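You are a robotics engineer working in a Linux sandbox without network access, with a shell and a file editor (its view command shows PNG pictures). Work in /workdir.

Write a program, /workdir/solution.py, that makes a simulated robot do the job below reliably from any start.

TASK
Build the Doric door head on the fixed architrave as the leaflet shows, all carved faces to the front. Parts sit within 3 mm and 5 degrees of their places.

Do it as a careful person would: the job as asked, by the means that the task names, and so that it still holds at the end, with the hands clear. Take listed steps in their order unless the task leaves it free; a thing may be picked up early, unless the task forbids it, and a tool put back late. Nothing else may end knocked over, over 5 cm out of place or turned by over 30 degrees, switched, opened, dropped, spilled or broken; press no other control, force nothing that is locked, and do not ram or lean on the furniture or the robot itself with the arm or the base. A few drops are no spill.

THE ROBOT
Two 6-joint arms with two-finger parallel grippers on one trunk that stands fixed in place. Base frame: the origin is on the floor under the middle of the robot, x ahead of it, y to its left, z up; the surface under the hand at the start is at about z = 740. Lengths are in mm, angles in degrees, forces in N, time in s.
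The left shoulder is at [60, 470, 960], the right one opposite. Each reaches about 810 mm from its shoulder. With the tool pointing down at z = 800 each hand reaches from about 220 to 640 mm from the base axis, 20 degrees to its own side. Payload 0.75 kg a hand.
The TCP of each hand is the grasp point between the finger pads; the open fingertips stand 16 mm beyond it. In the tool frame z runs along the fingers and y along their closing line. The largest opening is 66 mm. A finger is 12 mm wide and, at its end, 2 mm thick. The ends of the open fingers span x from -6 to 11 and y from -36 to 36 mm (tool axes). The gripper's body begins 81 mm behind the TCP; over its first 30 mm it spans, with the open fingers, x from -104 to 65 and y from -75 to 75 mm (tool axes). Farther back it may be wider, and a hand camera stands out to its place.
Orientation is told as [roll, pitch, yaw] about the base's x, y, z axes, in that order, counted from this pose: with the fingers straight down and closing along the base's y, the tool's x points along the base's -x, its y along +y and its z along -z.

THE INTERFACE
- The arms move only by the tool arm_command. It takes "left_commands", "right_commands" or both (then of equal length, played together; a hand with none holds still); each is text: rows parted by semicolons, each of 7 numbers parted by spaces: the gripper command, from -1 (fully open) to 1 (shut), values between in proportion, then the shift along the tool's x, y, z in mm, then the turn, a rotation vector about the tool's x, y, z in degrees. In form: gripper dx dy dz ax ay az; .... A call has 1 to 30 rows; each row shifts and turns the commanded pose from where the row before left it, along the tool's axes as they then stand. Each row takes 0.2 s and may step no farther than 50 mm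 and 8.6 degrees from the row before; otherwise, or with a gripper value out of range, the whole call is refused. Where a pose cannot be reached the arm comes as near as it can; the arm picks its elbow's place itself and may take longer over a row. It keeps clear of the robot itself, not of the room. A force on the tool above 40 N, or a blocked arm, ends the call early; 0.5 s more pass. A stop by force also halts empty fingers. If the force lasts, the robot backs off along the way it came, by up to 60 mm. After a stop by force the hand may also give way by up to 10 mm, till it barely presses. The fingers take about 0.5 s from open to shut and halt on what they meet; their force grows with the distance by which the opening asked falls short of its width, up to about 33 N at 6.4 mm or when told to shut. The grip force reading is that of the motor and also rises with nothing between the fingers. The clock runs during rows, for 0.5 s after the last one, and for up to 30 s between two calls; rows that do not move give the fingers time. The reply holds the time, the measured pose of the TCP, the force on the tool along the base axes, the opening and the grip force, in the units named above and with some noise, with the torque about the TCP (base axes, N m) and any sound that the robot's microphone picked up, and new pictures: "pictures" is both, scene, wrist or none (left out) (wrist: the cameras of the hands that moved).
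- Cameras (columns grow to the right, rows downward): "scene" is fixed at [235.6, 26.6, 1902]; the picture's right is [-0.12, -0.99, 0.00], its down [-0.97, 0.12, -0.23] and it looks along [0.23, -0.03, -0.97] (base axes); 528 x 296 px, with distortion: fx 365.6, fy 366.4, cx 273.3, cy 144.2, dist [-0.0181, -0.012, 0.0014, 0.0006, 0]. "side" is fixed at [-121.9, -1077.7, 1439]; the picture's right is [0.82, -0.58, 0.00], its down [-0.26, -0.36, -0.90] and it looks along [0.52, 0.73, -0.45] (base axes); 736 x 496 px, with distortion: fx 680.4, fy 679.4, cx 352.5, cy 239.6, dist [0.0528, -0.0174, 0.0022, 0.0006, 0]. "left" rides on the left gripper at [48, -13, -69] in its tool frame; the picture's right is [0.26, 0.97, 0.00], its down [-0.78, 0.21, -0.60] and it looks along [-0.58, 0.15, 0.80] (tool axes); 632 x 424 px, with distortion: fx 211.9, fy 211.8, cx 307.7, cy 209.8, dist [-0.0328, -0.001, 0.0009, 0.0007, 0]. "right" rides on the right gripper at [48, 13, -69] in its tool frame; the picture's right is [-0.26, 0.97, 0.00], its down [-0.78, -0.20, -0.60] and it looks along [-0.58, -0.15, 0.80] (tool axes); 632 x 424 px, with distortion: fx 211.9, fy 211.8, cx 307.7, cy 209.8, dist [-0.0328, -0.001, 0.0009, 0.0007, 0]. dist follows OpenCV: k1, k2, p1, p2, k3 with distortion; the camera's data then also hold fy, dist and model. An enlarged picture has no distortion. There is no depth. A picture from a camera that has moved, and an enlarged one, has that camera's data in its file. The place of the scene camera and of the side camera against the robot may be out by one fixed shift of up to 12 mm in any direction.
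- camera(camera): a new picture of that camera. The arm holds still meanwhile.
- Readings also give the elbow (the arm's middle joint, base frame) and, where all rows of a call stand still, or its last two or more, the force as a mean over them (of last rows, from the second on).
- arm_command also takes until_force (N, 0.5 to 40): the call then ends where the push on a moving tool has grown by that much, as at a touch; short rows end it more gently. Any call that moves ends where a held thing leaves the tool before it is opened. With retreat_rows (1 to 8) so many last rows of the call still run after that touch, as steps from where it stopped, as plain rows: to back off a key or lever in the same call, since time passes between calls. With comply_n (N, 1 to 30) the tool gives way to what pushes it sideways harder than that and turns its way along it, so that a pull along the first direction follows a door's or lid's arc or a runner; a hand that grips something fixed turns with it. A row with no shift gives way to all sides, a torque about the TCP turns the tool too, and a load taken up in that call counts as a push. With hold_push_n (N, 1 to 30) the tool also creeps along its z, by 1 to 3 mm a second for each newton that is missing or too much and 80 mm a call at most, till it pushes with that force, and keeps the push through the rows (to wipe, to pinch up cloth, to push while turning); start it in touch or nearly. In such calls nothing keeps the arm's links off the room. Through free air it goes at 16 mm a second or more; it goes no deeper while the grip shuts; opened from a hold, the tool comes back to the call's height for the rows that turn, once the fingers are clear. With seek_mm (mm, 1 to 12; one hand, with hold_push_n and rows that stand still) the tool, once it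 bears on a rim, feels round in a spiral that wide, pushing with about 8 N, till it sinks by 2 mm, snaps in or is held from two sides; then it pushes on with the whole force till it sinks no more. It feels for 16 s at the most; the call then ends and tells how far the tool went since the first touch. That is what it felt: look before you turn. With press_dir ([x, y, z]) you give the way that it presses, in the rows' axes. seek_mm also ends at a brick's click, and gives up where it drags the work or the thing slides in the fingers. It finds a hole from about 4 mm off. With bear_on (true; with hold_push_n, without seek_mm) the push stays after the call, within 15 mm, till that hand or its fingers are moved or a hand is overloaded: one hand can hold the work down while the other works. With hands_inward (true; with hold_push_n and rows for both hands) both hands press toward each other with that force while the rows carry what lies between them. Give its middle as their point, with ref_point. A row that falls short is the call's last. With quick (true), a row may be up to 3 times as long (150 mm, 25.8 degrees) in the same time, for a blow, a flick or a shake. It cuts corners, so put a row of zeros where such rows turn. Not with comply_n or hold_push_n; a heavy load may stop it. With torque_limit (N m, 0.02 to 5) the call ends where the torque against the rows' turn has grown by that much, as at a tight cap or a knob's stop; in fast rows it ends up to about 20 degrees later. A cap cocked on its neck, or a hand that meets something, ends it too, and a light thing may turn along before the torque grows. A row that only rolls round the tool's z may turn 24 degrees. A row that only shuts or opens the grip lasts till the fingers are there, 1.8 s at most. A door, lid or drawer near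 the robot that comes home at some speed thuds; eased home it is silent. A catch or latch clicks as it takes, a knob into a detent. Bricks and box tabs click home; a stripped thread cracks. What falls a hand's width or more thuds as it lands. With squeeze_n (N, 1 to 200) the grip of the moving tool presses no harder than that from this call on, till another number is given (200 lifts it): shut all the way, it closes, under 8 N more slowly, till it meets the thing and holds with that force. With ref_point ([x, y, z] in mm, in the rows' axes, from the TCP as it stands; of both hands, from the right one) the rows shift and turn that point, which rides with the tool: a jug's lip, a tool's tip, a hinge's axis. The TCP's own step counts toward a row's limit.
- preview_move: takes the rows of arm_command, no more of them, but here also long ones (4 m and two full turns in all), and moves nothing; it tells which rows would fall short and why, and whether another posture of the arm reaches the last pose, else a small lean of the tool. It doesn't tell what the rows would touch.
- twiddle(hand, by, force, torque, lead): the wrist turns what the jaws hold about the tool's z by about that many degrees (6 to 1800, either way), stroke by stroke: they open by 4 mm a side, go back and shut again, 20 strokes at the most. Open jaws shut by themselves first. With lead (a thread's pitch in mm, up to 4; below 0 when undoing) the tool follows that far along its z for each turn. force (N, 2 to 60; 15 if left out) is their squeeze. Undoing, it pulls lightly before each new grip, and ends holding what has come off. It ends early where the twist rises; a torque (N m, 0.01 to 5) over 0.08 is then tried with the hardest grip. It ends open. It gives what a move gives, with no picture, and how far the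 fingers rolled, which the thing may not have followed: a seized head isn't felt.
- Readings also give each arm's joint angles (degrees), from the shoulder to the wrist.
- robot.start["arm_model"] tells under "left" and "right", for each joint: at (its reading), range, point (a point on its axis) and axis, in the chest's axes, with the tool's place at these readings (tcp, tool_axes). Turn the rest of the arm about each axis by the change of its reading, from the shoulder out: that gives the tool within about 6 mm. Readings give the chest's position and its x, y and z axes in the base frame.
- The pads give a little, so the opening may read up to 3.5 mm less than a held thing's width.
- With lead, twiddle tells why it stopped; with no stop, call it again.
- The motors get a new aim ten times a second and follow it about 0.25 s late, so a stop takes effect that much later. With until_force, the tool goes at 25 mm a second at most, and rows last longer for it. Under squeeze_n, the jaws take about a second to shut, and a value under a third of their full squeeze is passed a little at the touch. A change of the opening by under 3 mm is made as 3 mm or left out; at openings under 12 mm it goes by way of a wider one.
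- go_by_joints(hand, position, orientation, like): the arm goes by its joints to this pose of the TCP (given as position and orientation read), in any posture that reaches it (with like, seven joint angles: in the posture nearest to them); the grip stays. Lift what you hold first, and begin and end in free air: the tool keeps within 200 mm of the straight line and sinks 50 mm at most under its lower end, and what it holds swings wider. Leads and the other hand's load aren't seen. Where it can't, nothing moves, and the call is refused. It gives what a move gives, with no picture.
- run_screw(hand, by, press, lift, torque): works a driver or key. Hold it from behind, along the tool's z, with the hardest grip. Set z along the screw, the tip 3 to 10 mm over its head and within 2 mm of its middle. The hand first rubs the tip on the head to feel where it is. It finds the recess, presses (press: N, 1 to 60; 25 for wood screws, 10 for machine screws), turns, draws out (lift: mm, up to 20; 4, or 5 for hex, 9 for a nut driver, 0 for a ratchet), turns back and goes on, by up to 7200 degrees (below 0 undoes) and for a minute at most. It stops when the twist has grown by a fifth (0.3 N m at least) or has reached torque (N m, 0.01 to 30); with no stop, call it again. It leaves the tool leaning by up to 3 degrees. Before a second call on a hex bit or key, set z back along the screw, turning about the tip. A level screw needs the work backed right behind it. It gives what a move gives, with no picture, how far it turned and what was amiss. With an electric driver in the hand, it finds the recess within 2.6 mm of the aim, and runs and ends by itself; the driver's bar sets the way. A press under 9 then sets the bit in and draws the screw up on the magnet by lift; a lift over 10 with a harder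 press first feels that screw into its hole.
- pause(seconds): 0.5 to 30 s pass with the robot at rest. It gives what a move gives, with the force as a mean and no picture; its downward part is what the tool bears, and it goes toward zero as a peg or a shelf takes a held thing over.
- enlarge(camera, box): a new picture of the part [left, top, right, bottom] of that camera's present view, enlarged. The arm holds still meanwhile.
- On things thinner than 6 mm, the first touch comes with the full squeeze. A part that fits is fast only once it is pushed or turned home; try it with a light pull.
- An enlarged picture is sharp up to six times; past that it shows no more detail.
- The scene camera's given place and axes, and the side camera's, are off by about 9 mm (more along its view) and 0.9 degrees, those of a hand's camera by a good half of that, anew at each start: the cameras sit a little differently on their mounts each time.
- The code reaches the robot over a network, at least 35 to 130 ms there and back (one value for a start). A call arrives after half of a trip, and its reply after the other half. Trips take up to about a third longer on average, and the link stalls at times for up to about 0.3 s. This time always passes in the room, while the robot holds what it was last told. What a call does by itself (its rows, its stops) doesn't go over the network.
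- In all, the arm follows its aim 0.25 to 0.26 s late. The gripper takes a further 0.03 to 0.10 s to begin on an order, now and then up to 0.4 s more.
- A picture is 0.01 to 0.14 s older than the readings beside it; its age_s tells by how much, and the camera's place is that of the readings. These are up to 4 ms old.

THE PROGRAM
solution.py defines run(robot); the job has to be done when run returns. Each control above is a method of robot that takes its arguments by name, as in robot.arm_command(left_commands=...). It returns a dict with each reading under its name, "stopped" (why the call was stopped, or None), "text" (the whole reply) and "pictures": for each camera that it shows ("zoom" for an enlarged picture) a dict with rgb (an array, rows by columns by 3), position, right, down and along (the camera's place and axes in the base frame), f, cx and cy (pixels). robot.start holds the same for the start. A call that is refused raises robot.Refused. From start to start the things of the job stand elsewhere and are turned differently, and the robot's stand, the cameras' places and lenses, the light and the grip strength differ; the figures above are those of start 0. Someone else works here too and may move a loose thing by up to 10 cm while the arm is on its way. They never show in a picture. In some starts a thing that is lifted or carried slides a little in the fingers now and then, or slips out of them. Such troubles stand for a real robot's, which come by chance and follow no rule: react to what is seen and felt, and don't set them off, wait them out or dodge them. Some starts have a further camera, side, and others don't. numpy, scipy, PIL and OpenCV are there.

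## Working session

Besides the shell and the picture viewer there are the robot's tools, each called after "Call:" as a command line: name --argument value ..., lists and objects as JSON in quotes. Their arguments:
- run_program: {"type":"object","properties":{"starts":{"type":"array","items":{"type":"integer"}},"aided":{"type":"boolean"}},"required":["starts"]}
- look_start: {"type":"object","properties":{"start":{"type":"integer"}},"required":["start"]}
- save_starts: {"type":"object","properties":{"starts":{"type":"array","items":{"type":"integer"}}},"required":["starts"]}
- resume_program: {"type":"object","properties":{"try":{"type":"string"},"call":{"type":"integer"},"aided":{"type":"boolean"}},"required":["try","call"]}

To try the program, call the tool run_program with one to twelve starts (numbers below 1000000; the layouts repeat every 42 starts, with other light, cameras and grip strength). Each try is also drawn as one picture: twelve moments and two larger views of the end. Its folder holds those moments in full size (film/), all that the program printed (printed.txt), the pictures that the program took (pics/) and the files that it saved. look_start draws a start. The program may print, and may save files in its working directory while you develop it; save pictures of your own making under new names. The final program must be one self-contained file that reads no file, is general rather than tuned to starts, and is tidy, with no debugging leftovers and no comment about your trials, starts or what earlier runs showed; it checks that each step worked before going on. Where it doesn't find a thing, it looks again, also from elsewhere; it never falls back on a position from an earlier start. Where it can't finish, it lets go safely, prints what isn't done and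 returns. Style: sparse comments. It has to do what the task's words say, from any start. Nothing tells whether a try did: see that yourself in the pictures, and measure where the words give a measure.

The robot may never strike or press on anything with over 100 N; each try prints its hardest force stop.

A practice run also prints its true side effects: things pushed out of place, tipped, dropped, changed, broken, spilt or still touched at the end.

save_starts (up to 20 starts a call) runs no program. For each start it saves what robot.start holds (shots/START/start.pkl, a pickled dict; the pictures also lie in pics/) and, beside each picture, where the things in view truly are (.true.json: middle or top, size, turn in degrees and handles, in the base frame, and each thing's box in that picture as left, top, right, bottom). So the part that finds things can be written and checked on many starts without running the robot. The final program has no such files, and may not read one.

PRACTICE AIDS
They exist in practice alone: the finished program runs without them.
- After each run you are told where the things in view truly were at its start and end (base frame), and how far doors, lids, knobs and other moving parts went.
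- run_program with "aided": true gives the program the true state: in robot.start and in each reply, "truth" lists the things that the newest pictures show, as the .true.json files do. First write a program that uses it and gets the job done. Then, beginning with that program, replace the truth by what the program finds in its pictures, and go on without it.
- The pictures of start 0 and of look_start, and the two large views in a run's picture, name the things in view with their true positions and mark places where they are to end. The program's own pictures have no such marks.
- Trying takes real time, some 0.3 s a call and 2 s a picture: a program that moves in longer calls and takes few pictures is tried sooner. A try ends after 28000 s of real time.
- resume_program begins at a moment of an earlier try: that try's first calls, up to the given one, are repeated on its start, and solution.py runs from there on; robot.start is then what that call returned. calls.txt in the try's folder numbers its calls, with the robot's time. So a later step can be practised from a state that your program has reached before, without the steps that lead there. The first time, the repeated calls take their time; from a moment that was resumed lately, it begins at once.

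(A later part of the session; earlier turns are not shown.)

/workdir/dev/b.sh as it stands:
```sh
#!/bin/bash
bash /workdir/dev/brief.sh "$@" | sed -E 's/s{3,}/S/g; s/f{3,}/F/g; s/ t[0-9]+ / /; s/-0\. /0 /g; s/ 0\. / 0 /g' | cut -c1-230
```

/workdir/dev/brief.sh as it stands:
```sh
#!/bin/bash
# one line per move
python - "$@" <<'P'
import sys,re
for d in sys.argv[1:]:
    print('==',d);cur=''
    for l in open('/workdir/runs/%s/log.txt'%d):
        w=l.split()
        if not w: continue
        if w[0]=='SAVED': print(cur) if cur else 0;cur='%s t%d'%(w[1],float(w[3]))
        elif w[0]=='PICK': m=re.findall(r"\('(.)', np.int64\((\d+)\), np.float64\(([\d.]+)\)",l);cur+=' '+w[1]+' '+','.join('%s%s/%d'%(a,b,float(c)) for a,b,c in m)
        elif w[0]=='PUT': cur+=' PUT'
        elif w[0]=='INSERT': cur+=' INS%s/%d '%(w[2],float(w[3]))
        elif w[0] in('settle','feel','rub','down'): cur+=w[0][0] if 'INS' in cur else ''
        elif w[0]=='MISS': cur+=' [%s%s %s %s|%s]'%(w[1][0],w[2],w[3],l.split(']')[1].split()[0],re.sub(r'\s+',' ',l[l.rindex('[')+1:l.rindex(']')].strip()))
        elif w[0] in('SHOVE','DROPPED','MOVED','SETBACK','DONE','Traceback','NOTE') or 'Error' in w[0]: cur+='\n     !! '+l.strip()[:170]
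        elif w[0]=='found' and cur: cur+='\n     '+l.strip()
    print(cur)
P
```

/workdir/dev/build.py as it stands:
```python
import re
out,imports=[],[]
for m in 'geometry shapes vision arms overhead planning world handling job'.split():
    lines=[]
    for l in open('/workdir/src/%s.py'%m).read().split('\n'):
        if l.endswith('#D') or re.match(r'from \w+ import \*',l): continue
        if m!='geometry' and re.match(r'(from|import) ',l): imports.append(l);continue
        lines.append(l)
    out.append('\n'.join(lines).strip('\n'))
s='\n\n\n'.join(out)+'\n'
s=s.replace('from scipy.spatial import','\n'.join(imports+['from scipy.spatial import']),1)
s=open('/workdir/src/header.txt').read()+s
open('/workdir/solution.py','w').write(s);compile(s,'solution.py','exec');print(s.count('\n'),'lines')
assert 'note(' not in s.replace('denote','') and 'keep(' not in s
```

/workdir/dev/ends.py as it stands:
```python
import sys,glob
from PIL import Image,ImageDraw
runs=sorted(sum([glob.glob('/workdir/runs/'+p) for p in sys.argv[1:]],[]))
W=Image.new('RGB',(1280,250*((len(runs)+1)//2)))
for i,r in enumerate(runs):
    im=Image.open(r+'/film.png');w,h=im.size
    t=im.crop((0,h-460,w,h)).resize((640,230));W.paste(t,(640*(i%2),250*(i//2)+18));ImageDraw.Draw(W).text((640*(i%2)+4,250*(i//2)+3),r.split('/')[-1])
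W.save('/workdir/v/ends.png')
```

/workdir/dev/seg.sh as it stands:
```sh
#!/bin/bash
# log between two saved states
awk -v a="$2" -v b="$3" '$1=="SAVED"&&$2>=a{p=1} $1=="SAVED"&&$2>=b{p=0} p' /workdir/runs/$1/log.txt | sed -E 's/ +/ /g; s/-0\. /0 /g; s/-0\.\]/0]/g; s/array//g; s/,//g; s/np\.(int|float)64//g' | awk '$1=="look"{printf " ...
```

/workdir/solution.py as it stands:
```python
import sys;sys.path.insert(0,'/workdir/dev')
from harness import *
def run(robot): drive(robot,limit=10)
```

Call:
run_program --starts '[62,63,64,66,67,68,69,70,71,72]'

```text
start 62: the program ran to its end; ended at 1165 s after 717 calls; force stops 0; side effects: none; picture: runs/062_start62/film.png
truly, at the start (base frame, mm): grooved triglyph middle [447.0, -291.0, 779.0], turned -94.0 degrees; grooved triglyph middle [411.0, -395.0, 779.0], turned -129.0 degrees; grooved triglyph middle [561.0, -325.0, 779.0], turned -75.0 degrees; grooved triglyph middle [555.0, -408.0, 779.0], turned -75.0 degrees; rosette panel middle [653.0, -246.0, 773.0], turned -80.0 degrees; rosette panel middle [625.0, -392.0, 773.0], turned -95.0 degrees; rosette panel middle [717.0, -324.0, 773.0], turned -80.0 degrees; slotted dentil band middle [595.0, 267.0, 762.0], turned 2.0 degrees; dovetailed dentil middle [493.0, 194.0, 751.0], turned -82.0 degrees; dovetailed dentil middle [366.0, 54.0, 751.0], turned -115.0 degrees; dovetailed dentil middle [489.0, 143.0, 751.0], turned -78.0 degrees; dovetailed dentil middle [398.0, -24.0, 751.0], turned -108.0 degrees; dovetailed dentil middle [489.0, -34.0, 751.0], turned -90.0 degrees; dovetailed dentil middle [396.0, -110.0, 751.0], turned -73.0 degrees; dovetailed dentil middle [459.0, -105.0, 751.0], turned -123.0 degrees; dovetailed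 dentil middle [501.0, -221.0, 751.0], turned -78.0 degrees
truly, at the end (base frame, mm): grooved triglyph middle [570.0, -191.0, 837.0], turned -90.0 degrees; grooved triglyph middle [570.0, -77.0, 837.0], turned -90.0 degrees; grooved triglyph middle [570.0, 37.0, 837.0], turned -90.0 degrees; grooved triglyph middle [570.0, 151.0, 837.0], turned -90.0 degrees; rosette panel middle [570.0, -134.0, 831.0], turned -90.0 degrees; rosette panel middle [570.0, -21.0, 831.0], turned -90.0 degrees; rosette panel middle [570.0, 93.0, 831.0], turned -90.0 degrees; slotted dentil band middle [569.0, -20.0, 886.0], turned -90.0 degrees; dovetailed dentil middle [543.0, 55.0, 888.0], turned -90.0 degrees; dovetailed dentil middle [543.0, 155.0, 888.0], turned -90.0 degrees; dovetailed dentil middle [543.0, 105.0, 888.0], turned -90.0 degrees; dovetailed dentil middle [543.0, -145.0, 888.0], turned -90.0 degrees; dovetailed dentil middle [543.0, -45.0, 888.0], turned -90.0 degrees; dovetailed dentil middle [543.0, -195.0, 888.0], turned -90.0 degrees; dovetailed dentil middle [543.0, -95.0, 888.0], turned -90.0 degrees; dovetailed dentil middle [543.0, 5.0, 888.0], turned -90.0 degrees
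The door head is built.

start 63: the program ran to its end; ended at 1224 s after 786 calls; force stops 0; side effects: none; picture: runs/062_start63/film.png
truly, at the start (base frame, mm): grooved triglyph middle [365.0, -257.0, 779.0], turned -124.0 degrees; grooved triglyph middle [462.0, -472.0, 779.0], turned -127.0 degrees; grooved triglyph middle [522.0, -336.0, 779.0], turned -99.0 degrees; grooved triglyph middle [680.0, -372.0, 779.0], turned -113.0 degrees; rosette panel middle [602.0, -305.0, 773.0], turned -86.0 degrees; rosette panel middle [610.0, -457.0, 773.0], turned -94.0 degrees; rosette panel middle [692.0, -263.0, 773.0], turned -58.0 degrees; slotted dentil band middle [649.0, 257.0, 762.0], turned -3.0 degrees; dovetailed dentil middle [406.0, 110.0, 751.0], turned -87.0 degrees; dovetailed dentil middle [479.0, 185.0, 751.0], turned -63.0 degrees; dovetailed dentil middle [489.0, 79.0, 751.0], turned -100.0 degrees; dovetailed dentil middle [507.0, 28.0, 751.0], turned -82.0 degrees; dovetailed dentil middle [425.0, -52.0, 751.0], turned -74.0 degrees; dovetailed dentil middle [477.0, -106.0, 751.0], turned -57.0 degrees; dovetailed dentil middle [504.0, -50.0, 751.0], turned -124.0 degrees; dovetailed dentil middle [409.0, -189.0, 751.0], turned -73.0 degrees
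truly, at the end (base frame, mm): grooved triglyph middle [570.0, -191.0, 837.0], turned -90.0 degrees; grooved triglyph middle [570.0, 37.0, 837.0], turned -90.0 degrees; grooved triglyph middle [570.0, 151.0, 837.0], turned -90.0 degrees; grooved triglyph middle [570.0, -77.0, 837.0], turned -90.0 degrees; rosette panel middle [570.0, -134.0, 831.0], turned -90.0 degrees; rosette panel middle [570.0, -20.0, 831.0], turned -90.0 degrees; rosette panel middle [570.0, 94.0, 831.0], turned -90.0 degrees; slotted dentil band middle [569.0, -20.0, 886.0], turned -90.0 degrees; dovetailed dentil middle [543.0, 55.0, 888.0], turned -90.0 degrees; dovetailed dentil middle [543.0, 155.0, 888.0], turned -90.0 degrees; dovetailed dentil middle [543.0, 105.0, 888.0], turned -90.0 degrees; dovetailed dentil middle [543.0, -45.0, 888.0], turned -90.0 degrees; dovetailed dentil middle [543.0, -195.0, 888.0], turned -90.0 degrees; dovetailed dentil middle [543.0, -95.0, 888.0], turned -90.0 degrees; dovetailed dentil middle [543.0, 5.0, 888.0], turned -90.0 degrees; dovetailed dentil middle [543.0, -145.0, 888.0], turned -90.0 degrees
Setback: the triglyph is not where it was
Setback: the hand does not get to the dentil
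Setback: the dentil is not where it was
Setback: the dentil is not where it was
The door head is built.

start 64: the program ran to its end; ended at 1374 s after 856 calls; force stops 0; side effects: none; picture: runs/062_start64/film.png
truly, at the start (base frame, mm): grooved triglyph middle [383.0, -246.0, 779.0], turned -54.0 degrees; grooved triglyph middle [429.0, -414.0, 779.0], turned -129.0 degrees; grooved triglyph middle [473.0, -300.0, 779.0], turned -70.0 degrees; grooved triglyph middle [509.0, -467.0, 779.0], turned -82.0 degrees; rosette panel middle [607.0, -320.0, 773.0], turned -93.0 degrees; rosette panel middle [644.0, -436.0, 773.0], turned -101.0 degrees; rosette panel middle [667.0, -274.0, 773.0], turned -92.0 degrees; slotted dentil band middle [733.0, 238.0, 762.0], turned 1.0 degrees; dovetailed dentil middle [385.0, 192.0, 751.0], turned -90.0 degrees; dovetailed dentil middle [379.0, 78.0, 751.0], turned -83.0 degrees; dovetailed dentil middle [431.0, 92.0, 751.0], turned -66.0 degrees; dovetailed dentil middle [404.0, -49.0, 751.0], turned -112.0 degrees; dovetailed dentil middle [496.0, 47.0, 751.0], turned -109.0 degrees; dovetailed dentil middle [487.0, -7.0, 751.0], turned -107.0 degrees; dovetailed dentil middle [457.0, -108.0, 751.0], turned -66.0 degrees; dovetailed dentil middle [488.0, -228.0, 751.0], turned -59.0 degrees
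truly, at the end (base frame, mm): grooved triglyph middle [570.0, 37.0, 837.0], turned -90.0 degrees; grooved triglyph middle [570.0, -77.0, 837.0], turned -90.0 degrees; grooved triglyph middle [570.0, -191.0, 837.0], turned -90.0 degrees; grooved triglyph middle [570.0, 151.0, 837.0], turned -90.0 degrees; rosette panel middle [570.0, -134.0, 831.0], turned -90.0 degrees; rosette panel middle [570.0, 94.0, 831.0], turned -90.0 degrees; rosette panel middle [570.0, -20.0, 831.0], turned -90.0 degrees; slotted dentil band middle [568.0, -19.0, 886.0], turned -90.0 degrees; dovetailed dentil middle [543.0, 156.0, 888.0], turned -90.0 degrees; dovetailed dentil middle [543.0, -44.0, 888.0], turned -90.0 degrees; dovetailed dentil middle [543.0, 106.0, 888.0], turned -90.0 degrees; dovetailed dentil middle [543.0, -94.0, 888.0], turned -90.0 degrees; dovetailed dentil middle [543.0, 56.0, 888.0], turned -90.0 degrees; dovetailed dentil middle [543.0, 6.0, 888.0], turned -90.0 degrees; dovetailed dentil middle [543.0, -144.0, 888.0], turned -90.0 degrees; dovetailed dentil middle [543.0, -194.0, 888.0], turned -90.0 degrees
Setback: a part has been moved
Setback: a move was stopped: stopped in row 9 (right hand): the held thing left the tool; the commanded pose is now the measured one
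Setback: a move was stopped: stopped in row 7 (left hand): the held thing left the tool; the commanded pose is now the measured one
Setback: a move was stopped: stopped in row 4 (left hand): the held thing left the tool; the commanded pose is now the measured one
The door head is built.

start 66: the program ran to its end; ended at 1163 s after 737 calls; force stops 0; side effects: none; picture: runs/062_start66/film.png
truly, at the start (base frame, mm): grooved triglyph middle [363.0, -238.0, 779.0], turned -97.0 degrees; grooved triglyph middle [373.0, -377.0, 779.0], turned -112.0 degrees; grooved triglyph middle [487.0, -301.0, 779.0], turned -79.0 degrees; grooved triglyph middle [507.0, -425.0, 779.0], turned -93.0 degrees; rosette panel middle [634.0, -296.0, 773.0], turned -94.0 degrees; rosette panel middle [631.0, -416.0, 773.0], turned -101.0 degrees; rosette panel middle [693.0, -312.0, 773.0], turned -79.0 degrees; slotted dentil band middle [767.0, 237.0, 762.0], turned -2.0 degrees; dovetailed dentil middle [426.0, 211.0, 751.0], turned -115.0 degrees; dovetailed dentil middle [344.0, 21.0, 751.0], turned -125.0 degrees; dovetailed dentil middle [461.0, 134.0, 751.0], turned -83.0 degrees; dovetailed dentil middle [427.0, 15.0, 751.0], turned -106.0 degrees; dovetailed dentil middle [488.0, 54.0, 751.0], turned -72.0 degrees; dovetailed dentil middle [483.0, -80.0, 751.0], turned -85.0 degrees; dovetailed dentil middle [396.0, -40.0, 751.0], turned -136.0 degrees; dovetailed dentil middle [444.0, -183.0, 751.0], turned -67.0 degrees
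truly, at the end (base frame, mm): grooved triglyph middle [570.0, -77.0, 837.0], turned -90.0 degrees; grooved triglyph middle [570.0, 151.0, 837.0], turned -90.0 degrees; grooved triglyph middle [570.0, -191.0, 837.0], turned -90.0 degrees; grooved triglyph middle [570.0, 37.0, 837.0], turned -90.0 degrees; rosette panel middle [570.0, -135.0, 831.0], turned -90.0 degrees; rosette panel middle [570.0, -20.0, 831.0], turned -90.0 degrees; rosette panel middle [570.0, 94.0, 831.0], turned -90.0 degrees; slotted dentil band middle [569.0, -21.0, 886.0], turned -90.0 degrees; dovetailed dentil middle [543.0, 154.0, 888.0], turned -90.0 degrees; dovetailed dentil middle [543.0, 104.0, 888.0], turned -90.0 degrees; dovetailed dentil middle [543.0, 54.0, 888.0], turned -90.0 degrees; dovetailed dentil middle [543.0, 4.0, 888.0], turned -90.0 degrees; dovetailed dentil middle [543.0, -46.0, 888.0], turned -90.0 degrees; dovetailed dentil middle [543.0, -96.0, 888.0], turned -90.0 degrees; dovetailed dentil middle [543.0, -146.0, 888.0], turned -90.0 degrees; dovetailed dentil middle [543.0, -196.0, 888.0], turned -90.0 degrees
The door head is built.

start 67: the program ran to its end; ended at 1236 s after 806 calls; force stops 0; side effects: none; picture: runs/062_start67/film.png
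truly, at the start (base frame, mm): grooved triglyph middle [353.0, -392.0, 779.0], turned -123.0 degrees; grooved triglyph middle [348.0, -516.0, 779.0], turned -93.0 degrees; grooved triglyph middle [579.0, -409.0, 779.0], turned -57.0 degrees; grooved triglyph middle [504.0, -493.0, 779.0], turned -44.0 degrees; rosette panel middle [694.0, -324.0, 773.0], turned -105.0 degrees; rosette panel middle [622.0, -565.0, 773.0], turned -111.0 degrees; rosette panel middle [693.0, -460.0, 773.0], turned -122.0 degrees; slotted dentil band middle [633.0, 167.0, 762.0], turned 4.0 degrees; dovetailed dentil middle [453.0, 96.0, 751.0], turned -60.0 degrees; dovetailed dentil middle [477.0, 16.0, 751.0], turned -103.0 degrees; dovetailed dentil middle [386.0, -72.0, 751.0], turned -101.0 degrees; dovetailed dentil middle [455.0, -96.0, 751.0], turned -111.0 degrees; dovetailed dentil middle [465.0, -153.0, 751.0], turned -78.0 degrees; dovetailed dentil middle [409.0, -197.0, 751.0], turned -82.0 degrees; dovetailed dentil middle [408.0, -255.0, 751.0], turned -108.0 degrees; dovetailed dentil middle [477.0, -303.0, 751.0], turned -65.0 degrees
truly, at the end (base frame, mm): grooved triglyph middle [570.0, -291.0, 837.0], turned -90.0 degrees; grooved triglyph middle [570.0, 51.0, 837.0], turned -90.0 degrees; grooved triglyph middle [570.0, -177.0, 837.0], turned -90.0 degrees; grooved triglyph middle [570.0, -63.0, 837.0], turned -90.0 degrees; rosette panel middle [570.0, -234.0, 831.0], turned -90.0 degrees; rosette panel middle [570.0, -6.0, 831.0], turned -90.0 degrees; rosette panel middle [570.0, -119.0, 831.0], turned -90.0 degrees; slotted dentil band middle [568.0, -119.0, 886.0], turned -90.0 degrees; dovetailed dentil middle [543.0, 56.0, 888.0], turned -90.0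 degrees; dovetailed dentil middle [542.0, 6.0, 888.0], turned -90.0 degrees; dovetailed dentil middle [543.0, -294.0, 888.0], turned -90.0 degrees; dovetailed dentil middle [543.0, -44.0, 888.0], turned -90.0 degrees; dovetailed dentil middle [543.0, -94.0, 888.0], turned -90.0 degrees; dovetailed dentil middle [543.0, -244.0, 888.0], turned -90.0 degrees; dovetailed dentil middle [543.0, -194.0, 888.0], turned -90.0 degrees; dovetailed dentil middle [543.0, -144.0, 888.0], turned -90.0 degrees
Setback: a move was stopped: stopped in row 12 (left hand): the held thing left the tool; the commanded pose is now the measured one
Setback: a move was stopped: stopped in row 5 (left hand): the held thing left the tool; the commanded pose is now the measured one
The door head is built.

start 68: the program ran to its end; ended at 1227 s after 865 calls; force stops 0; side effects: none; picture: runs/062_start68/film.png
truly, at the start (base frame, mm): grooved triglyph middle [399.0, -277.0, 779.0], turned -75.0 degrees; grooved triglyph middle [413.0, -355.0, 779.0], turned -126.0 degrees; grooved triglyph middle [549.0, -306.0, 779.0], turned -102.0 degrees; grooved triglyph middle [500.0, -455.0, 779.0], turned -109.0 degrees; rosette panel middle [662.0, -255.0, 773.0], turned -68.0 degrees; rosette panel middle [626.0, -469.0, 773.0], turned -84.0 degrees; rosette panel middle [690.0, -370.0, 773.0], turned -61.0 degrees; slotted dentil band middle [707.0, 234.0, 762.0], turned 0.0 degrees; dovetailed dentil middle [456.0, 201.0, 751.0], turned -106.0 degrees; dovetailed dentil middle [406.0, 118.0, 751.0], turned -90.0 degrees; dovetailed dentil middle [415.0, 67.0, 751.0], turned -121.0 degrees; dovetailed dentil middle [404.0, 5.0, 751.0], turned -59.0 degrees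; dovetailed dentil middle [475.0, -5.0, 751.0], turned -122.0 degrees; dovetailed dentil middle [445.0, -92.0, 751.0], turned -70.0 degrees; dovetailed dentil middle [411.0, -144.0, 751.0], turned -64.0 degrees; dovetailed dentil middle [457.0, -196.0, 751.0], turned -104.0 degrees
truly, at the end (base frame, mm): grooved triglyph middle [570.0, -191.0, 837.0], turned -90.0 degrees; grooved triglyph middle [570.0, -77.0, 837.0], turned -90.0 degrees; grooved triglyph middle [570.0, 37.0, 837.0], turned -90.0 degrees; grooved triglyph middle [570.0, 151.0, 837.0], turned -90.0 degrees; rosette panel middle [571.0, -134.0, 831.0], turned -90.0 degrees; rosette panel middle [571.0, -20.0, 831.0], turned -90.0 degrees; rosette panel middle [571.0, 94.0, 831.0], turned -90.0 degrees; slotted dentil band middle [570.0, -21.0, 886.0], turned -90.0 degrees; dovetailed dentil middle [544.0, 154.0, 888.0], turned -90.0 degrees; dovetailed dentil middle [544.0, 4.0, 888.0], turned -90.0 degrees; dovetailed dentil middle [544.0, 104.0, 888.0], turned -90.0 degrees; dovetailed dentil middle [544.0, -96.0, 888.0], turned -90.0 degrees; dovetailed dentil middle [544.0, 54.0, 888.0], turned -90.0 degrees; dovetailed dentil middle [544.0, -196.0, 888.0], turned -90.0 degrees; dovetailed dentil middle [544.0, -146.0, 888.0], turned -90.0 degrees; dovetailed dentil middle [544.0, -46.0, 888.0], turned -90.0 degrees
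Setback: a move was stopped: stopped in row 6 (right hand): the held thing left the tool; the commanded pose is now the measured one
Setback: the triglyph is not where it was
Setback: a move was stopped: stopped in row 7 (left hand): the held thing left the tool; the commanded pose is now the measured one
Setback: a move was stopped: stopped in row 4 (left hand): the held thing left the tool; the commanded pose is now the measured one
The door head is built.

start 69: the program ran to its end; ended at 1293 s after 800 calls; force stops 0; side effects: none; picture: runs/062_start69/film.png
truly, at the start (base frame, mm): grooved triglyph middle [326.0, -205.0, 779.0], turned -56.0 degrees; grooved triglyph middle [357.0, -357.0, 779.0], turned -108.0 degrees; grooved triglyph middle [500.0, -311.0, 779.0], turned -128.0 degrees; grooved triglyph middle [510.0, -449.0, 779.0], turned -57.0 degrees; rosette panel middle [610.0, -327.0, 773.0], turned -91.0 degrees; rosette panel middle [621.0, -448.0, 773.0], turned -92.0 degrees; rosette panel middle [705.0, -401.0, 773.0], turned -103.0 degrees; slotted dentil band middle [718.0, 226.0, 762.0], turned -3.0 degrees; dovetailed dentil middle [366.0, 171.0, 751.0], turned -89.0 degrees; dovetailed dentil middle [385.0, 111.0, 751.0], turned -106.0 degrees; dovetailed dentil middle [383.0, 33.0, 751.0], turned -96.0 degrees; dovetailed dentil middle [402.0, -44.0, 751.0], turned -76.0 degrees; dovetailed dentil middle [490.0, -57.0, 751.0], turned -108.0 degrees; dovetailed dentil middle [507.0, -154.0, 751.0], turned -50.0 degrees; dovetailed dentil middle [404.0, -174.0, 751.0], turned -74.0 degrees; dovetailed dentil middle [451.0, -117.0, 751.0], turned -71.0 degrees
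truly, at the end (base frame, mm): grooved triglyph middle [570.0, 151.0, 837.0], turned -90.0 degrees; grooved triglyph middle [570.0, 37.0, 837.0], turned -90.0 degrees; grooved triglyph middle [570.0, -77.0, 837.0], turned -90.0 degrees; grooved triglyph middle [570.0, -191.0, 837.0], turned -90.0 degrees; rosette panel middle [570.0, 94.0, 831.0], turned -90.0 degrees; rosette panel middle [570.0, -20.0, 831.0], turned -90.0 degrees; rosette panel middle [570.0, -134.0, 831.0], turned -90.0 degrees; slotted dentil band middle [569.0, -20.0, 886.0], turned -90.0 degrees; dovetailed dentil middle [544.0, 155.0, 888.0], turned -90.0 degrees; dovetailed dentil middle [543.0, 105.0, 888.0], turned -90.0 degrees; dovetailed dentil middle [543.0, 55.0, 888.0], turned -90.0 degrees; dovetailed dentil middle [543.0, -45.0, 888.0], turned -90.0 degrees; dovetailed dentil middle [543.0, 5.0, 888.0], turned -90.0 degrees; dovetailed dentil middle [543.0, -195.0, 888.0], turned -90.0 degrees; dovetailed dentil middle [543.0, -145.0, 888.0], turned -90.0 degrees; dovetailed dentil middle [543.0, -95.0, 888.0], turned -90.0 degrees
Setback: a move was stopped: stopped in row 6 (right hand): the held thing left the tool; the commanded pose is now the measured one
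Setback: a move was stopped: stopped in row 22 (left hand): the held thing left the tool; the commanded pose is now the measured one
Setback: a move was stopped: stopped in row 8 (left hand): the held thing left the tool; the commanded pose is now the measured one
The door head is built.

start 70: the program ran to its end; ended at 1134 s after 750 calls; force stops 0; side effects: none; picture: runs/062_start70/film.png
truly, at the start (base frame, mm): grooved triglyph middle [349.0, -211.0, 779.0], turned -69.0 degrees; grooved triglyph middle [428.0, -358.0, 779.0], turned -85.0 degrees; grooved triglyph middle [451.0, -287.0, 779.0], turned -91.0 degrees; grooved triglyph middle [537.0, -439.0, 779.0], turned -86.0 degrees; rosette panel middle [617.0, -305.0, 773.0], turned -58.0 degrees; rosette panel middle [618.0, -476.0, 773.0], turned -91.0 degrees; rosette panel middle [705.0, -404.0, 773.0], turned -92.0 degrees; slotted dentil band middle [693.0, 248.0, 762.0], turned -4.0 degrees; dovetailed dentil middle [507.0, 124.0, 751.0], turned -95.0 degrees; dovetailed dentil middle [510.0, 23.0, 751.0], turned -72.0 degrees; dovetailed dentil middle [398.0, -14.0, 751.0], turned -104.0 degrees; dovetailed dentil middle [457.0, 73.0, 751.0], turned -53.0 degrees; dovetailed dentil middle [476.0, -35.0, 751.0], turned -103.0 degrees; dovetailed dentil middle [502.0, -128.0, 751.0], turned -100.0 degrees; dovetailed dentil middle [439.0, -128.0, 751.0], turned -105.0 degrees; dovetailed dentil middle [527.0, -275.0, 751.0], turned -107.0 degrees
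truly, at the end (base frame, mm): grooved triglyph middle [570.0, 151.0, 837.0], turned -90.0 degrees; grooved triglyph middle [570.0, 37.0, 837.0], turned -90.0 degrees; grooved triglyph middle [570.0, -191.0, 837.0], turned -90.0 degrees; grooved triglyph middle [570.0, -77.0, 837.0], turned -90.0 degrees; rosette panel middle [570.0, 94.0, 831.0], turned -90.0 degrees; rosette panel middle [570.0, -134.0, 831.0], turned -90.0 degrees; rosette panel middle [571.0, -21.0, 831.0], turned -90.0 degrees; slotted dentil band middle [569.0, -21.0, 886.0], turned -90.0 degrees; dovetailed dentil middle [543.0, 4.0, 888.0], turned -90.0 degrees; dovetailed dentil middle [543.0, -46.0, 888.0], turned -90.0 degrees; dovetailed dentil middle [543.0, 104.0, 888.0], turned -90.0 degrees; dovetailed dentil middle [543.0, 154.0, 888.0], turned -90.0 degrees; dovetailed dentil middle [543.0, 54.0, 888.0], turned -90.0 degrees; dovetailed dentil middle [543.0, -96.0, 888.0], turned -90.0 degrees; dovetailed dentil middle [543.0, -146.0, 888.0], turned -90.0 degrees; dovetailed dentil middle [543.0, -196.0, 888.0], turned -90.0 degrees
The door head is built.

start 71: the program ran to its end; ended at 1209 s after 786 calls; force stops 0; side effects: none; picture: runs/062_start71/film.png
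truly, at the start (base frame, mm): grooved triglyph middle [430.0, -303.0, 779.0], turned -53.0 degrees; grooved triglyph middle [440.0, -422.0, 779.0], turned -64.0 degrees; grooved triglyph middle [590.0, -287.0, 779.0], turned -96.0 degrees; grooved triglyph middle [524.0, -399.0, 779.0], turned -84.0 degrees; rosette panel middle [669.0, -272.0, 773.0], turned -61.0 degrees; rosette panel middle [614.0, -414.0, 773.0], turned -73.0 degrees; rosette panel middle [708.0, -399.0, 773.0], turned -58.0 degrees; slotted dentil band middle [691.0, 226.0, 762.0], turned -2.0 degrees; dovetailed dentil middle [417.0, 197.0, 751.0], turned -124.0 degrees; dovetailed dentil middle [352.0, 42.0, 751.0], turned -92.0 degrees; dovetailed dentil middle [402.0, 0.0, 751.0], turned -80.0 degrees; dovetailed dentil middle [497.0, 75.0, 751.0], turned -113.0 degrees; dovetailed dentil middle [462.0, -16.0, 751.0], turned -75.0 degrees; dovetailed dentil middle [427.0, -93.0, 751.0], turned -62.0 degrees; dovetailed dentil middle [365.0, -88.0, 751.0], turned -89.0 degrees; dovetailed dentil middle [350.0, -137.0, 751.0], turned -125.0 degrees
truly, at the end (base frame, mm): grooved triglyph middle [570.0, 151.0, 837.0], turned -90.0 degrees; grooved triglyph middle [570.0, 37.0, 837.0], turned -90.0 degrees; grooved triglyph middle [570.0, -77.0, 837.0], turned -90.0 degrees; grooved triglyph middle [570.0, -191.0, 837.0], turned -90.0 degrees; rosette panel middle [570.0, -134.0, 831.0], turned -90.0 degrees; rosette panel middle [570.0, -20.0, 831.0], turned -90.0 degrees; rosette panel middle [570.0, 94.0, 831.0], turned -90.0 degrees; slotted dentil band middle [569.0, -20.0, 886.0], turned -90.0 degrees; dovetailed dentil middle [543.0, 155.0, 888.0], turned -90.0 degrees;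 dovetailed dentil middle [543.0, -95.0, 888.0], turned -90.0 degrees; dovetailed dentil middle [543.0, 105.0, 888.0], turned -90.0 degrees; dovetailed dentil middle [543.0, 56.0, 888.0], turned -90.0 degrees; dovetailed dentil middle [543.0, -44.0, 888.0], turned -90.0 degrees; dovetailed dentil middle [543.0, -145.0, 888.0], turned -90.0 degrees; dovetailed dentil middle [543.0, -195.0, 888.0], turned -90.0 degrees; dovetailed dentil middle [543.0, 5.0, 888.0], turned -90.0 degrees
Setback: a part has been moved
The door head is built.

start 72: the program ran to its end; ended at 1194 s after 769 calls; force stops 0; side effects: none; picture: runs/062_start72/film.png
truly, at the start (base frame, mm): grooved triglyph middle [483.0, -299.0, 779.0], turned -85.0 degrees; grooved triglyph middle [439.0, -381.0, 779.0], turned -61.0 degrees; grooved triglyph middle [545.0, -320.0, 779.0], turned -93.0 degrees; grooved triglyph middle [550.0, -468.0, 779.0], turned -85.0 degrees; rosette panel middle [618.0, -329.0, 773.0], turned -59.0 degrees; rosette panel middle [637.0, -465.0, 773.0], turned -73.0 degrees; rosette panel middle [714.0, -403.0, 773.0], turned -85.0 degrees; slotted dentil band middle [696.0, 228.0, 762.0], turned -7.0 degrees; dovetailed dentil middle [437.0, 196.0, 751.0], turned -97.0 degrees; dovetailed dentil middle [503.0, 76.0, 751.0], turned -95.0 degrees; dovetailed dentil middle [449.0, 114.0, 751.0], turned -108.0 degrees; dovetailed dentil middle [513.0, -97.0, 751.0], turned -93.0 degrees; dovetailed dentil middle [499.0, -18.0, 751.0], turned -106.0 degrees; dovetailed dentil middle [433.0, -86.0, 751.0], turned -73.0 degrees; dovetailed dentil middle [431.0, -173.0, 751.0], turned -124.0 degrees; dovetailed dentil middle [489.0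, -238.0, 751.0], turned -71.0 degrees
truly, at the end (base frame, mm): grooved triglyph middle [570.0, 37.0, 837.0], turned -90.0 degrees; grooved triglyph middle [570.0, 151.0, 837.0], turned -90.0 degrees; grooved triglyph middle [570.0, -77.0, 837.0], turned -90.0 degrees; grooved triglyph middle [570.0, -191.0, 837.0], turned -90.0 degrees; rosette panel middle [571.0, -134.0, 831.0], turned -90.0 degrees; rosette panel middle [570.0, -20.0, 831.0], turned -90.0 degrees; rosette panel middle [571.0, 94.0, 831.0], turned -90.0 degrees; slotted dentil band middle [569.0, -19.0, 886.0], turned -90.0 degrees; dovetailed dentil middle [543.0, 156.0, 888.0], turned -90.0 degrees; dovetailed dentil middle [543.0, 6.0, 888.0], turned -90.0 degrees; dovetailed dentil middle [543.0, 106.0, 888.0], turned -90.0 degrees; dovetailed dentil middle [543.0, -44.0, 888.0], turned -90.0 degrees; dovetailed dentil middle [543.0, 56.0, 888.0], turned -90.0 degrees; dovetailed dentil middle [543.0, -194.0, 888.0], turned -90.0 degrees; dovetailed dentil middle [543.0, -94.0, 888.0], turned -90.0 degrees; dovetailed dentil middle [543.0, -144.0, 888.0], turned -90.0 degrees
The door head is built.
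```

```bash
cd /workdir && python dev/build.py && cp solution.py v/solution_062.py && python dev/ends.py '062_*' && for r in runs/062_*; do bash dev/b.sh $(basename $r) | grep -E "^==|!!|corona .*INS|crown .*INS" | cut -c1-220; done
```

```text
2283 lines
== 062_start62
597 corona l16/58,r183/58 INS0/0 SFd [c0 0.6 0.63|0.6 1.4 0.5 -0.1 0.4 -0.2] [c0 0.54 0.56|0.3 0.4 0.6 0.1 0.1 -0.2]
664 crown l16/57,r183/57 INS0/0 SFrd [c0 0.54 0.57|0.3 0.1 0.5 -0.1 0.3 0.1] [c0 0.56 0.58|1.1 -0.9 0.3 0.3 -0.1 0.]
     !! DONE {'triglyph': 0, 'panel': 0, 'band': 0, 'dentil': 0, 'corona': 0, 'crown': 0}
== 062_start63
     !! SETBACK 47 the triglyph is not where it was
     !! SETBACK 557 the hand does not get to the dentil
     !! SETBACK 575 the dentil is not where it was
     !! SETBACK 593 the dentil is not where it was
679 corona l16/58,r183/58 INS0/0 SFd [c0 0.62 0.63|0.2 0.2 0.2 0.1 0.1 -0.2] [c0 0.52 0.53|0.4 -0.5 0.3 0 0. -0.1]
742 crown l16/57,r183/57 INS0/0 SFd [c0 0.41 0.48|1.1 1.1 1.6 0 0.3 -0.] [c0 0.45 0.51|1.1 -0.3 1.9 1.7 -0.2 -0.3]
     !! DONE {'triglyph': 0, 'panel': 0, 'band': 0, 'dentil': 0, 'corona': 0, 'crown': 0}
== 062_start64
     !! MOVED triglyph [ 463.4 -298.6  779. ] [0.6 0.6 0.6]
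     !! SETBACK 65 a part has been moved
     !! SETBACK 262 in row 9 (right hand): the held thing left the tool; the commanded pose is now the measured one
     !! SETBACK 384 in row 7 (left hand): the held thing left the tool; the commanded pose is now the measured one
     !! SETBACK 699 in row 4 (left hand): the held thing left the tool; the commanded pose is now the measured one
720 corona l16/58,r183/58 INS0/0 SFr INS0/0 SFd [c0 0.58 0.61|-0.5 1.1 0.7 0 0.2 0.] [c0 0.51 0.51|0.5 0.2 0.3 0.1 0.1 0.1]
808 crown l16/57,r183/57 INS0/0 SFd [c0 0.54 0.58|0.1 1.3 1.2 0 0.2 -0.1] [c0 0.44 0.49|0.9 0.4 1.9 1.9 -0.5 -0.4]
     !! DONE {'triglyph': 0, 'panel': 0, 'band': 0, 'dentil': 0, 'corona': 0, 'crown': 0}
== 062_start66
621 corona l14/58,r183/58 INS0/0 SFd [c0 0.56 0.59|1.2 -0.2 -0.1 0.1 0.1 -0.4] [c0 0.51 0.55|0.7 -1. 0.5 -0.1 0.1 -0.2]
685 crown l16/57,r183/57 INS0/0 SFd [c0 0.47 0.53|1.9 -0.9 -1.2 -0.2 0.2 -0.3] [c0 0.51 0.52|0.5 -0.5 1.7 1.8 -0.2 -0.3]
     !! DONE {'triglyph': 0, 'panel': 0, 'band': 0, 'dentil': 0, 'corona': 0, 'crown': 0}
== 062_start67
     !! SETBACK 318 in row 12 (left hand): the held thing left the tool; the commanded pose is now the measured one
630 corona l6/58,r183/58 INS0/0 SFdd [c0 0.54 0.57|0.7 1. 0.7 -0.2 0.1 -0.] [c0 0.51 0.52|1.3 0.3 0.1 0.1 0 0.]
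     !! SETBACK 706 in row 5 (left hand): the held thing left the tool; the commanded pose is now the measured one PUT
737 crown l0/57,r191/57 INS0/0 SFr INS0/0 SFd [c0 0.45 0.47|0.6 0.8 -0.1 0 0.4 -0.1] [c0 0.5 0.5|0.9 0.6 0 0.5 0.1 0.3]
     !! DONE {'triglyph': 0, 'panel': 0, 'band': 0, 'dentil': 0, 'corona': 0, 'crown': 0}
== 062_start68
     !! SETBACK 52 in row 6 (right hand): the held thing left the tool; the commanded pose is now the measured one PUT
     !! SETBACK 153 the triglyph is not where it was
     !! SETBACK 404 in row 7 (left hand): the held thing left the tool; the commanded pose is now the measured one PUT
     !! SETBACK 445 in row 4 (left hand): the held thing left the tool; the commanded pose is now the measured one PUT
752 corona l14/58,r183/58 INS0/0 SFd [c0 0.65 0.67|0.8 -0.3 -0.3 0 0.1 -0.1] [c0 0.53 0.54|1.5 -0.6 0.2 0 -0.1 -0.]
816 crown l14/57,r183/57 INS0/0 SFddrd [c0 0.49 0.52|1.5 1.7 1.6 0.3 -0.1 -0.2] [c0 0.5 0.55|0.7 0.4 0.6 1.3 -0.2 -0.1]
     !! DONE {'triglyph': 0, 'panel': 0, 'band': 0, 'dentil': 0, 'corona': 0, 'crown': 0}
== 062_start69
     !! SETBACK 205 in row 6 (right hand): the held thing left the tool; the commanded pose is now the measured one
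     !! SETBACK 362 in row 22 (left hand): the held thing left the tool; the commanded pose is now the measured one
658 corona l16/58,r183/58 INS0/0 SFd [c0 0.56 0.58|0.4 -0.4 0.4 0 -0.1 -0.3] [c0 0.48 0.49|-0.2 -0.7 -0.3 0.1 -0.2 -0.2]
     !! SETBACK 712 in row 8 (left hand): the held thing left the tool; the commanded pose is now the measured one
751 crown l16/57,r183/57 INS0/0 SFd [c0 0.49 0.52|1.4 0.8 0.7 -0.1 -0.1 -0.3] [c0 0.46 0.5|0.3 -0.4 0.3 0.1 -0.4 -0.3]
     !! DONE {'triglyph': 0, 'panel': 0, 'band': 0, 'dentil': 0, 'corona': 0, 'crown': 0}
== 062_start70
625 corona l16/58,r183/58 INS0/0 SFrd [c0 0.63 0.63|0.4 0.2 0.1 0 0.4 -0.2] [c0 0.6 0.62|0.4 -0.5 0.3 0 -0.1 -0.1]
696 crown l16/57,r183/57 INS0/0 SFd [c0 0.6 0.61|1.9 0.4 0.3 -0.1 0.5 -0.3] [c0 0.44 0.52|1.2 -1.4 1.6 -0.1 0.1 -0.1] [c0 0.47 0.48|-1.3 -0.4 -0.1 0.1 -0.5 -0.] [c0 0.53 0.56|-2.5 1.4 0.1 0 -0.3 -0.2]
     !! DONE {'triglyph': 0, 'panel': 0, 'band': 0, 'dentil': 0, 'corona': 0, 'crown': 0}
== 062_start71
     !! MOVED triglyph [ 437.1 -416.6  779. ] [4.7 4.7 4.7]
     !! SETBACK 107 a part has been moved
661 corona l14/58,r183/58 INS0/0 SFd [c0 0.56 0.59|-0.4 1.1 0.4 0.1 0.2 0.] [c0 0.6 0.6|0.3 0.4 -0.1 0.1 0 0.1]
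730 crown l16/57,r183/57 INS0/0 SFrdd [c0 0.5 0.53|0.4 1. 0.4 -0.1 0.4 0.1] [c0 0.58 0.63|0.9 0.1 0.4 0.2 -0.1 -0.2]
     !! DONE {'triglyph': 0, 'panel': 0, 'band': 0, 'dentil': 0, 'corona': 0, 'crown': 0}
== 062_start72
645 corona l14/58,r183/58 INS0/0 SFrd [c0 0.61 0.65|-0.5 0.8 0.8 0 0.2 0.2] [c0 0.64 0.64|1.3 -0.1 0.1 0.2 0.1 0.3]
713 crown l16/57,r183/57 INS0/0 SFrd [c0 0.58 0.59|1. 0.9 0.1 -0.1 0.3 -0.3] [c0 0.56 0.62|0.5 -0.6 1.2 0 -0.1 -0.1]
     !! DONE {'triglyph': 0, 'panel': 0, 'band': 0, 'dentil': 0, 'corona': 0, 'crown': 0}
```

View /workdir/v/ends.png

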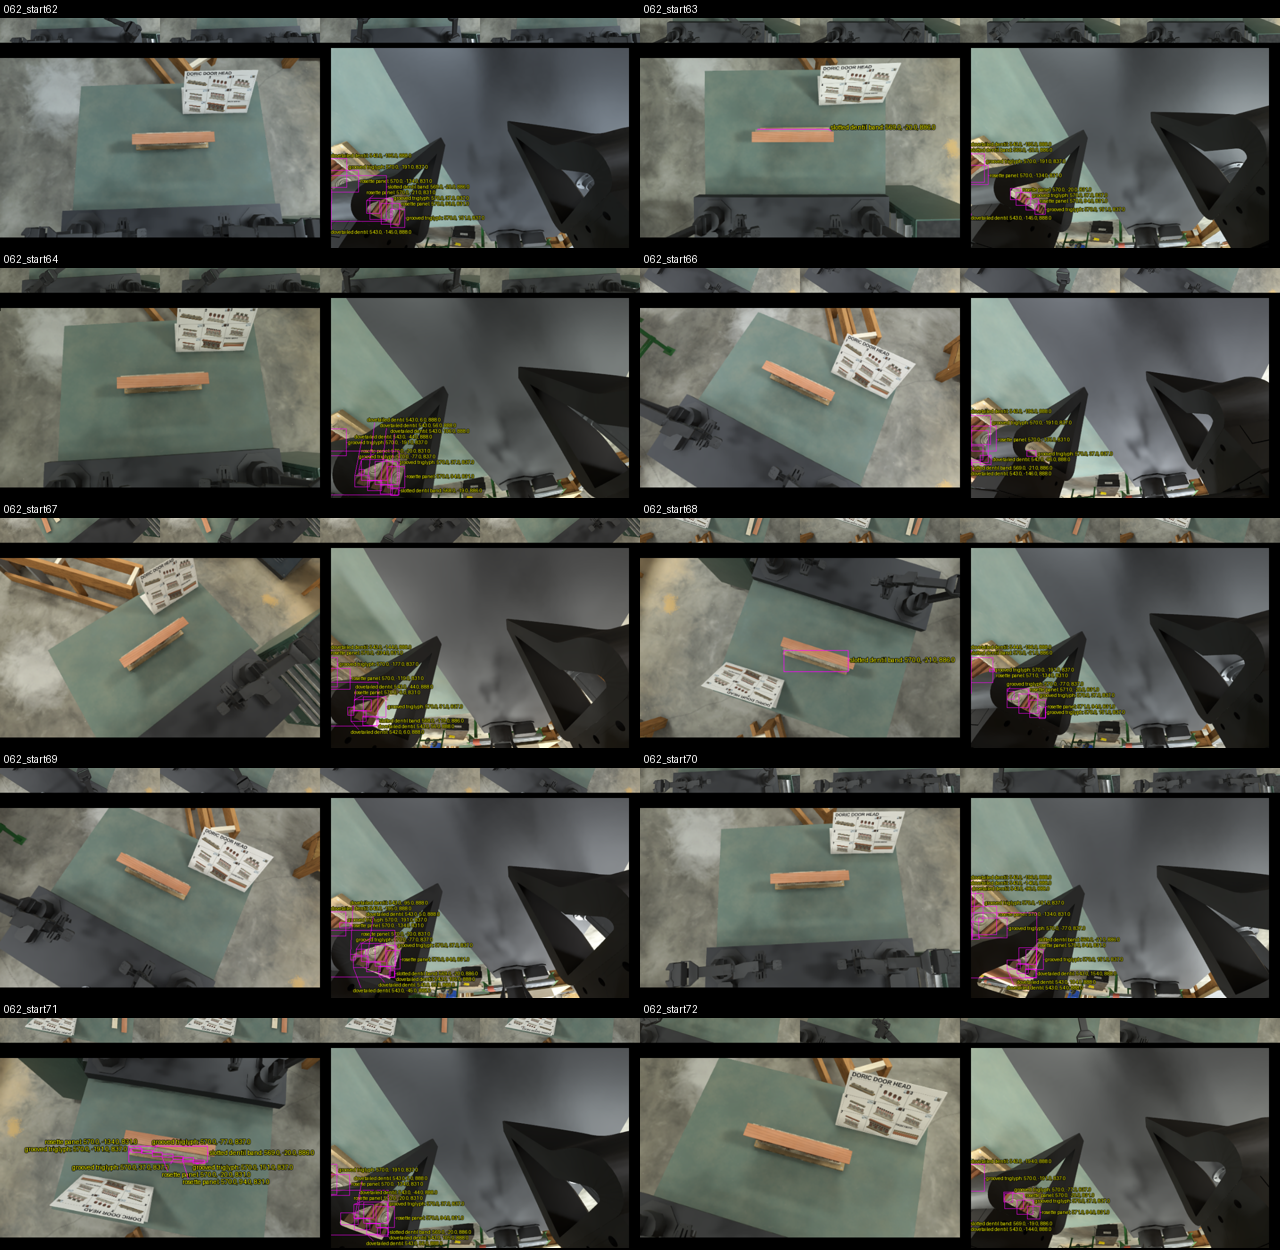

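```bash
cd /workdir && bash dev/b.sh 062_start63 | sed -n '/dentil/p;/!!/p' | cut -c1-200; bash dev/seg.sh 062_start63 548 600 | grep -v "still\|stays" | cut -c1-200 | head -70; ls runs/062_start64/state*.pkl | sort -V | tail -2
```

```text
     !! SETBACK 47 the triglyph is not where it was
369 dentil r33/28 INS7/0 Sffd [d7 0.34 0.38|-0.9 0.2 2.3 0.4 -1. -0.1] [d7 0.4 0.42|0.8 0.1 -0.2 0.7 0.9 -0.2]
396 dentil l33/28 INS0/0 SFd [d0 0.38 0.43|0.2 0.4 -1.6 -0.4 2. 1.1]
423 dentil l37/28 INS1/0 Sffd [d1 0.37 0.41|-0.7 -0.8 1.4 -0.3 -1.4 -0.3]
446 dentil r31/28 INS6/0 SFd [d6 0.39 0.46|0.4 -0.2 -1.7 0 0.5 -0.3]
471 dentil r41/28 INS4/0 SFd [d4 0.35 0.37|-0.7 0.2 1. 0.7 0.4 0.2]
498 dentil l39/28 INS2/0 SFd [d2 0.37 0.43|-1.7 0.4 1.3 0.7 0.5 0.8]
527 dentil r35/28 INS5/0 Sffd [d5 0.34 0.39|0.4 0.2 -1.4 0 0.4 0.3]
551 dentil l43/28
     !! SETBACK 557 the hand does not get to the dentil
     !! SETBACK 557 the hand does not get to the dentil
     found dentil 0.38 [503.7 -65.7 751.5] [  0     0  -165.9]
572 dentil r177/28
     !! SETBACK 575 the dentil is not where it was
     !! SETBACK 575 the dentil is not where it was
     found dentil 0.35 [503.7 -65.7 751.5] [  0     0  -166.2]
590 dentil r185/28
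     !! SETBACK 593 the dentil is not where it was
     !! SETBACK 593 the dentil is not where it was
     found dentil 0.36 [503.8 -65.7 751.5] [  0     0  -165.6]
608 dentil r214/27 PUT
625 dentil l47/28 INS3/0 SFdd [d3 0.41 0.45|0.9 0 -0.4 -0.4 -0.5 0.4]
     !! DONE {'triglyph': 0, 'panel': 0, 'band': 0, 'dentil': 0, 'corona': 0, 'crown': 0}
     !! DONE {'triglyph': 0, 'panel': 0, 'band': 0, 'dentil': 0, 'corona': 0, 'crown': 0}
SAVED 551 t 859.6 real 592.74 cpu 98.21
PLAN dentil 3 4.29 15.44 2.3 1.98 False
PICK dentil [494.5 -63.1 751.5] [('l' (43) (28.0) ([ 0.  -14.5 15.5]) ([ 0.6 -0.4 -0.7]))]
L1.11/0.52 #555  refit dentil 0.49 95 [ 0.2 -0.2 -0.1 0. 0. -0.9]
 settle l [ -1.1 7.6 -16.2 1.1 1.2 0.9] 7.53
 settle l [ -1.6 7.4 -15.8 1.2 1.3 0.9] 7.5
SETBACK 557 the hand does not get to the dentil
 found dentil 0.38 [503.7 -65.7 751.5] [ 0 0. -165.9]
SAVED 570 t 881.4 real 606.21 cpu 100.18
L1.06/0.44 #572  refit dentil 0.48 27 [-0.7 0.1 0 0. 0 -2.5]
 refit dentil 0.39 25 [ -3.3 -1.3 -5.1 84.8 -52.2 -67.2]
 locate dentil [312. 6.] 0.41 0.39 [503.9 -65.8 752.6] [-0.2 -0.7 10. ]
SAVED 572 t 888.7 real 609.27 cpu 102.52
PLAN dentil 3 inf 18.71 4.64 inf True
PICK dentil [503.9 -65.8 752.6] [('r' (177) (28.0) ([ 0.  -5.9 14.1]) ([ 0.8 -0.1 -0.6]))]
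L1.08/0.35 #575  refit dentil 0.16 158 [-4.2 0.4 1.9 -1.2 -0.8 -1.5]
SETBACK 575 the dentil is not where it was
 found dentil 0.35 [503.7 -65.7 751.5] [ 0 0. -166.2]
SAVED 588 t 907.3 real 620.38 cpu 107.54
L1.05/0.44 #590  refit dentil 0.45 22 [ 0.9 0.4 0. 0. 0 -8.2]
 refit dentil 0.43 19 [ 1.1 -0.2 -1. 96.5 -59.3 -54.4]
 locate dentil [318. 4.] 0.34 0.43 [505. -65.3 756.7] [0 -3.3 9.4]
SAVED 590 t 914.5 real 623.62 cpu 109.82
PLAN dentil 3 inf 18.59 4.52 inf True
PICK dentil [505. -65.3 756.7] [('r' (185) (28.0) ([ 0. -7. 15.]) ([ 0.8 0  -0.7]))]
L1.08/0.37 #593  refit dentil 0.12 150 [-2.3 1.7 1.9 -0.5 -1.1 1.3]
SETBACK 593 the dentil is not where it was
 found dentil 0.36 [503.8 -65.7 751.5] [ 0 0. -165.6]
runs/062_start64/state808.pkl
runs/062_start64/state856.pkl
```

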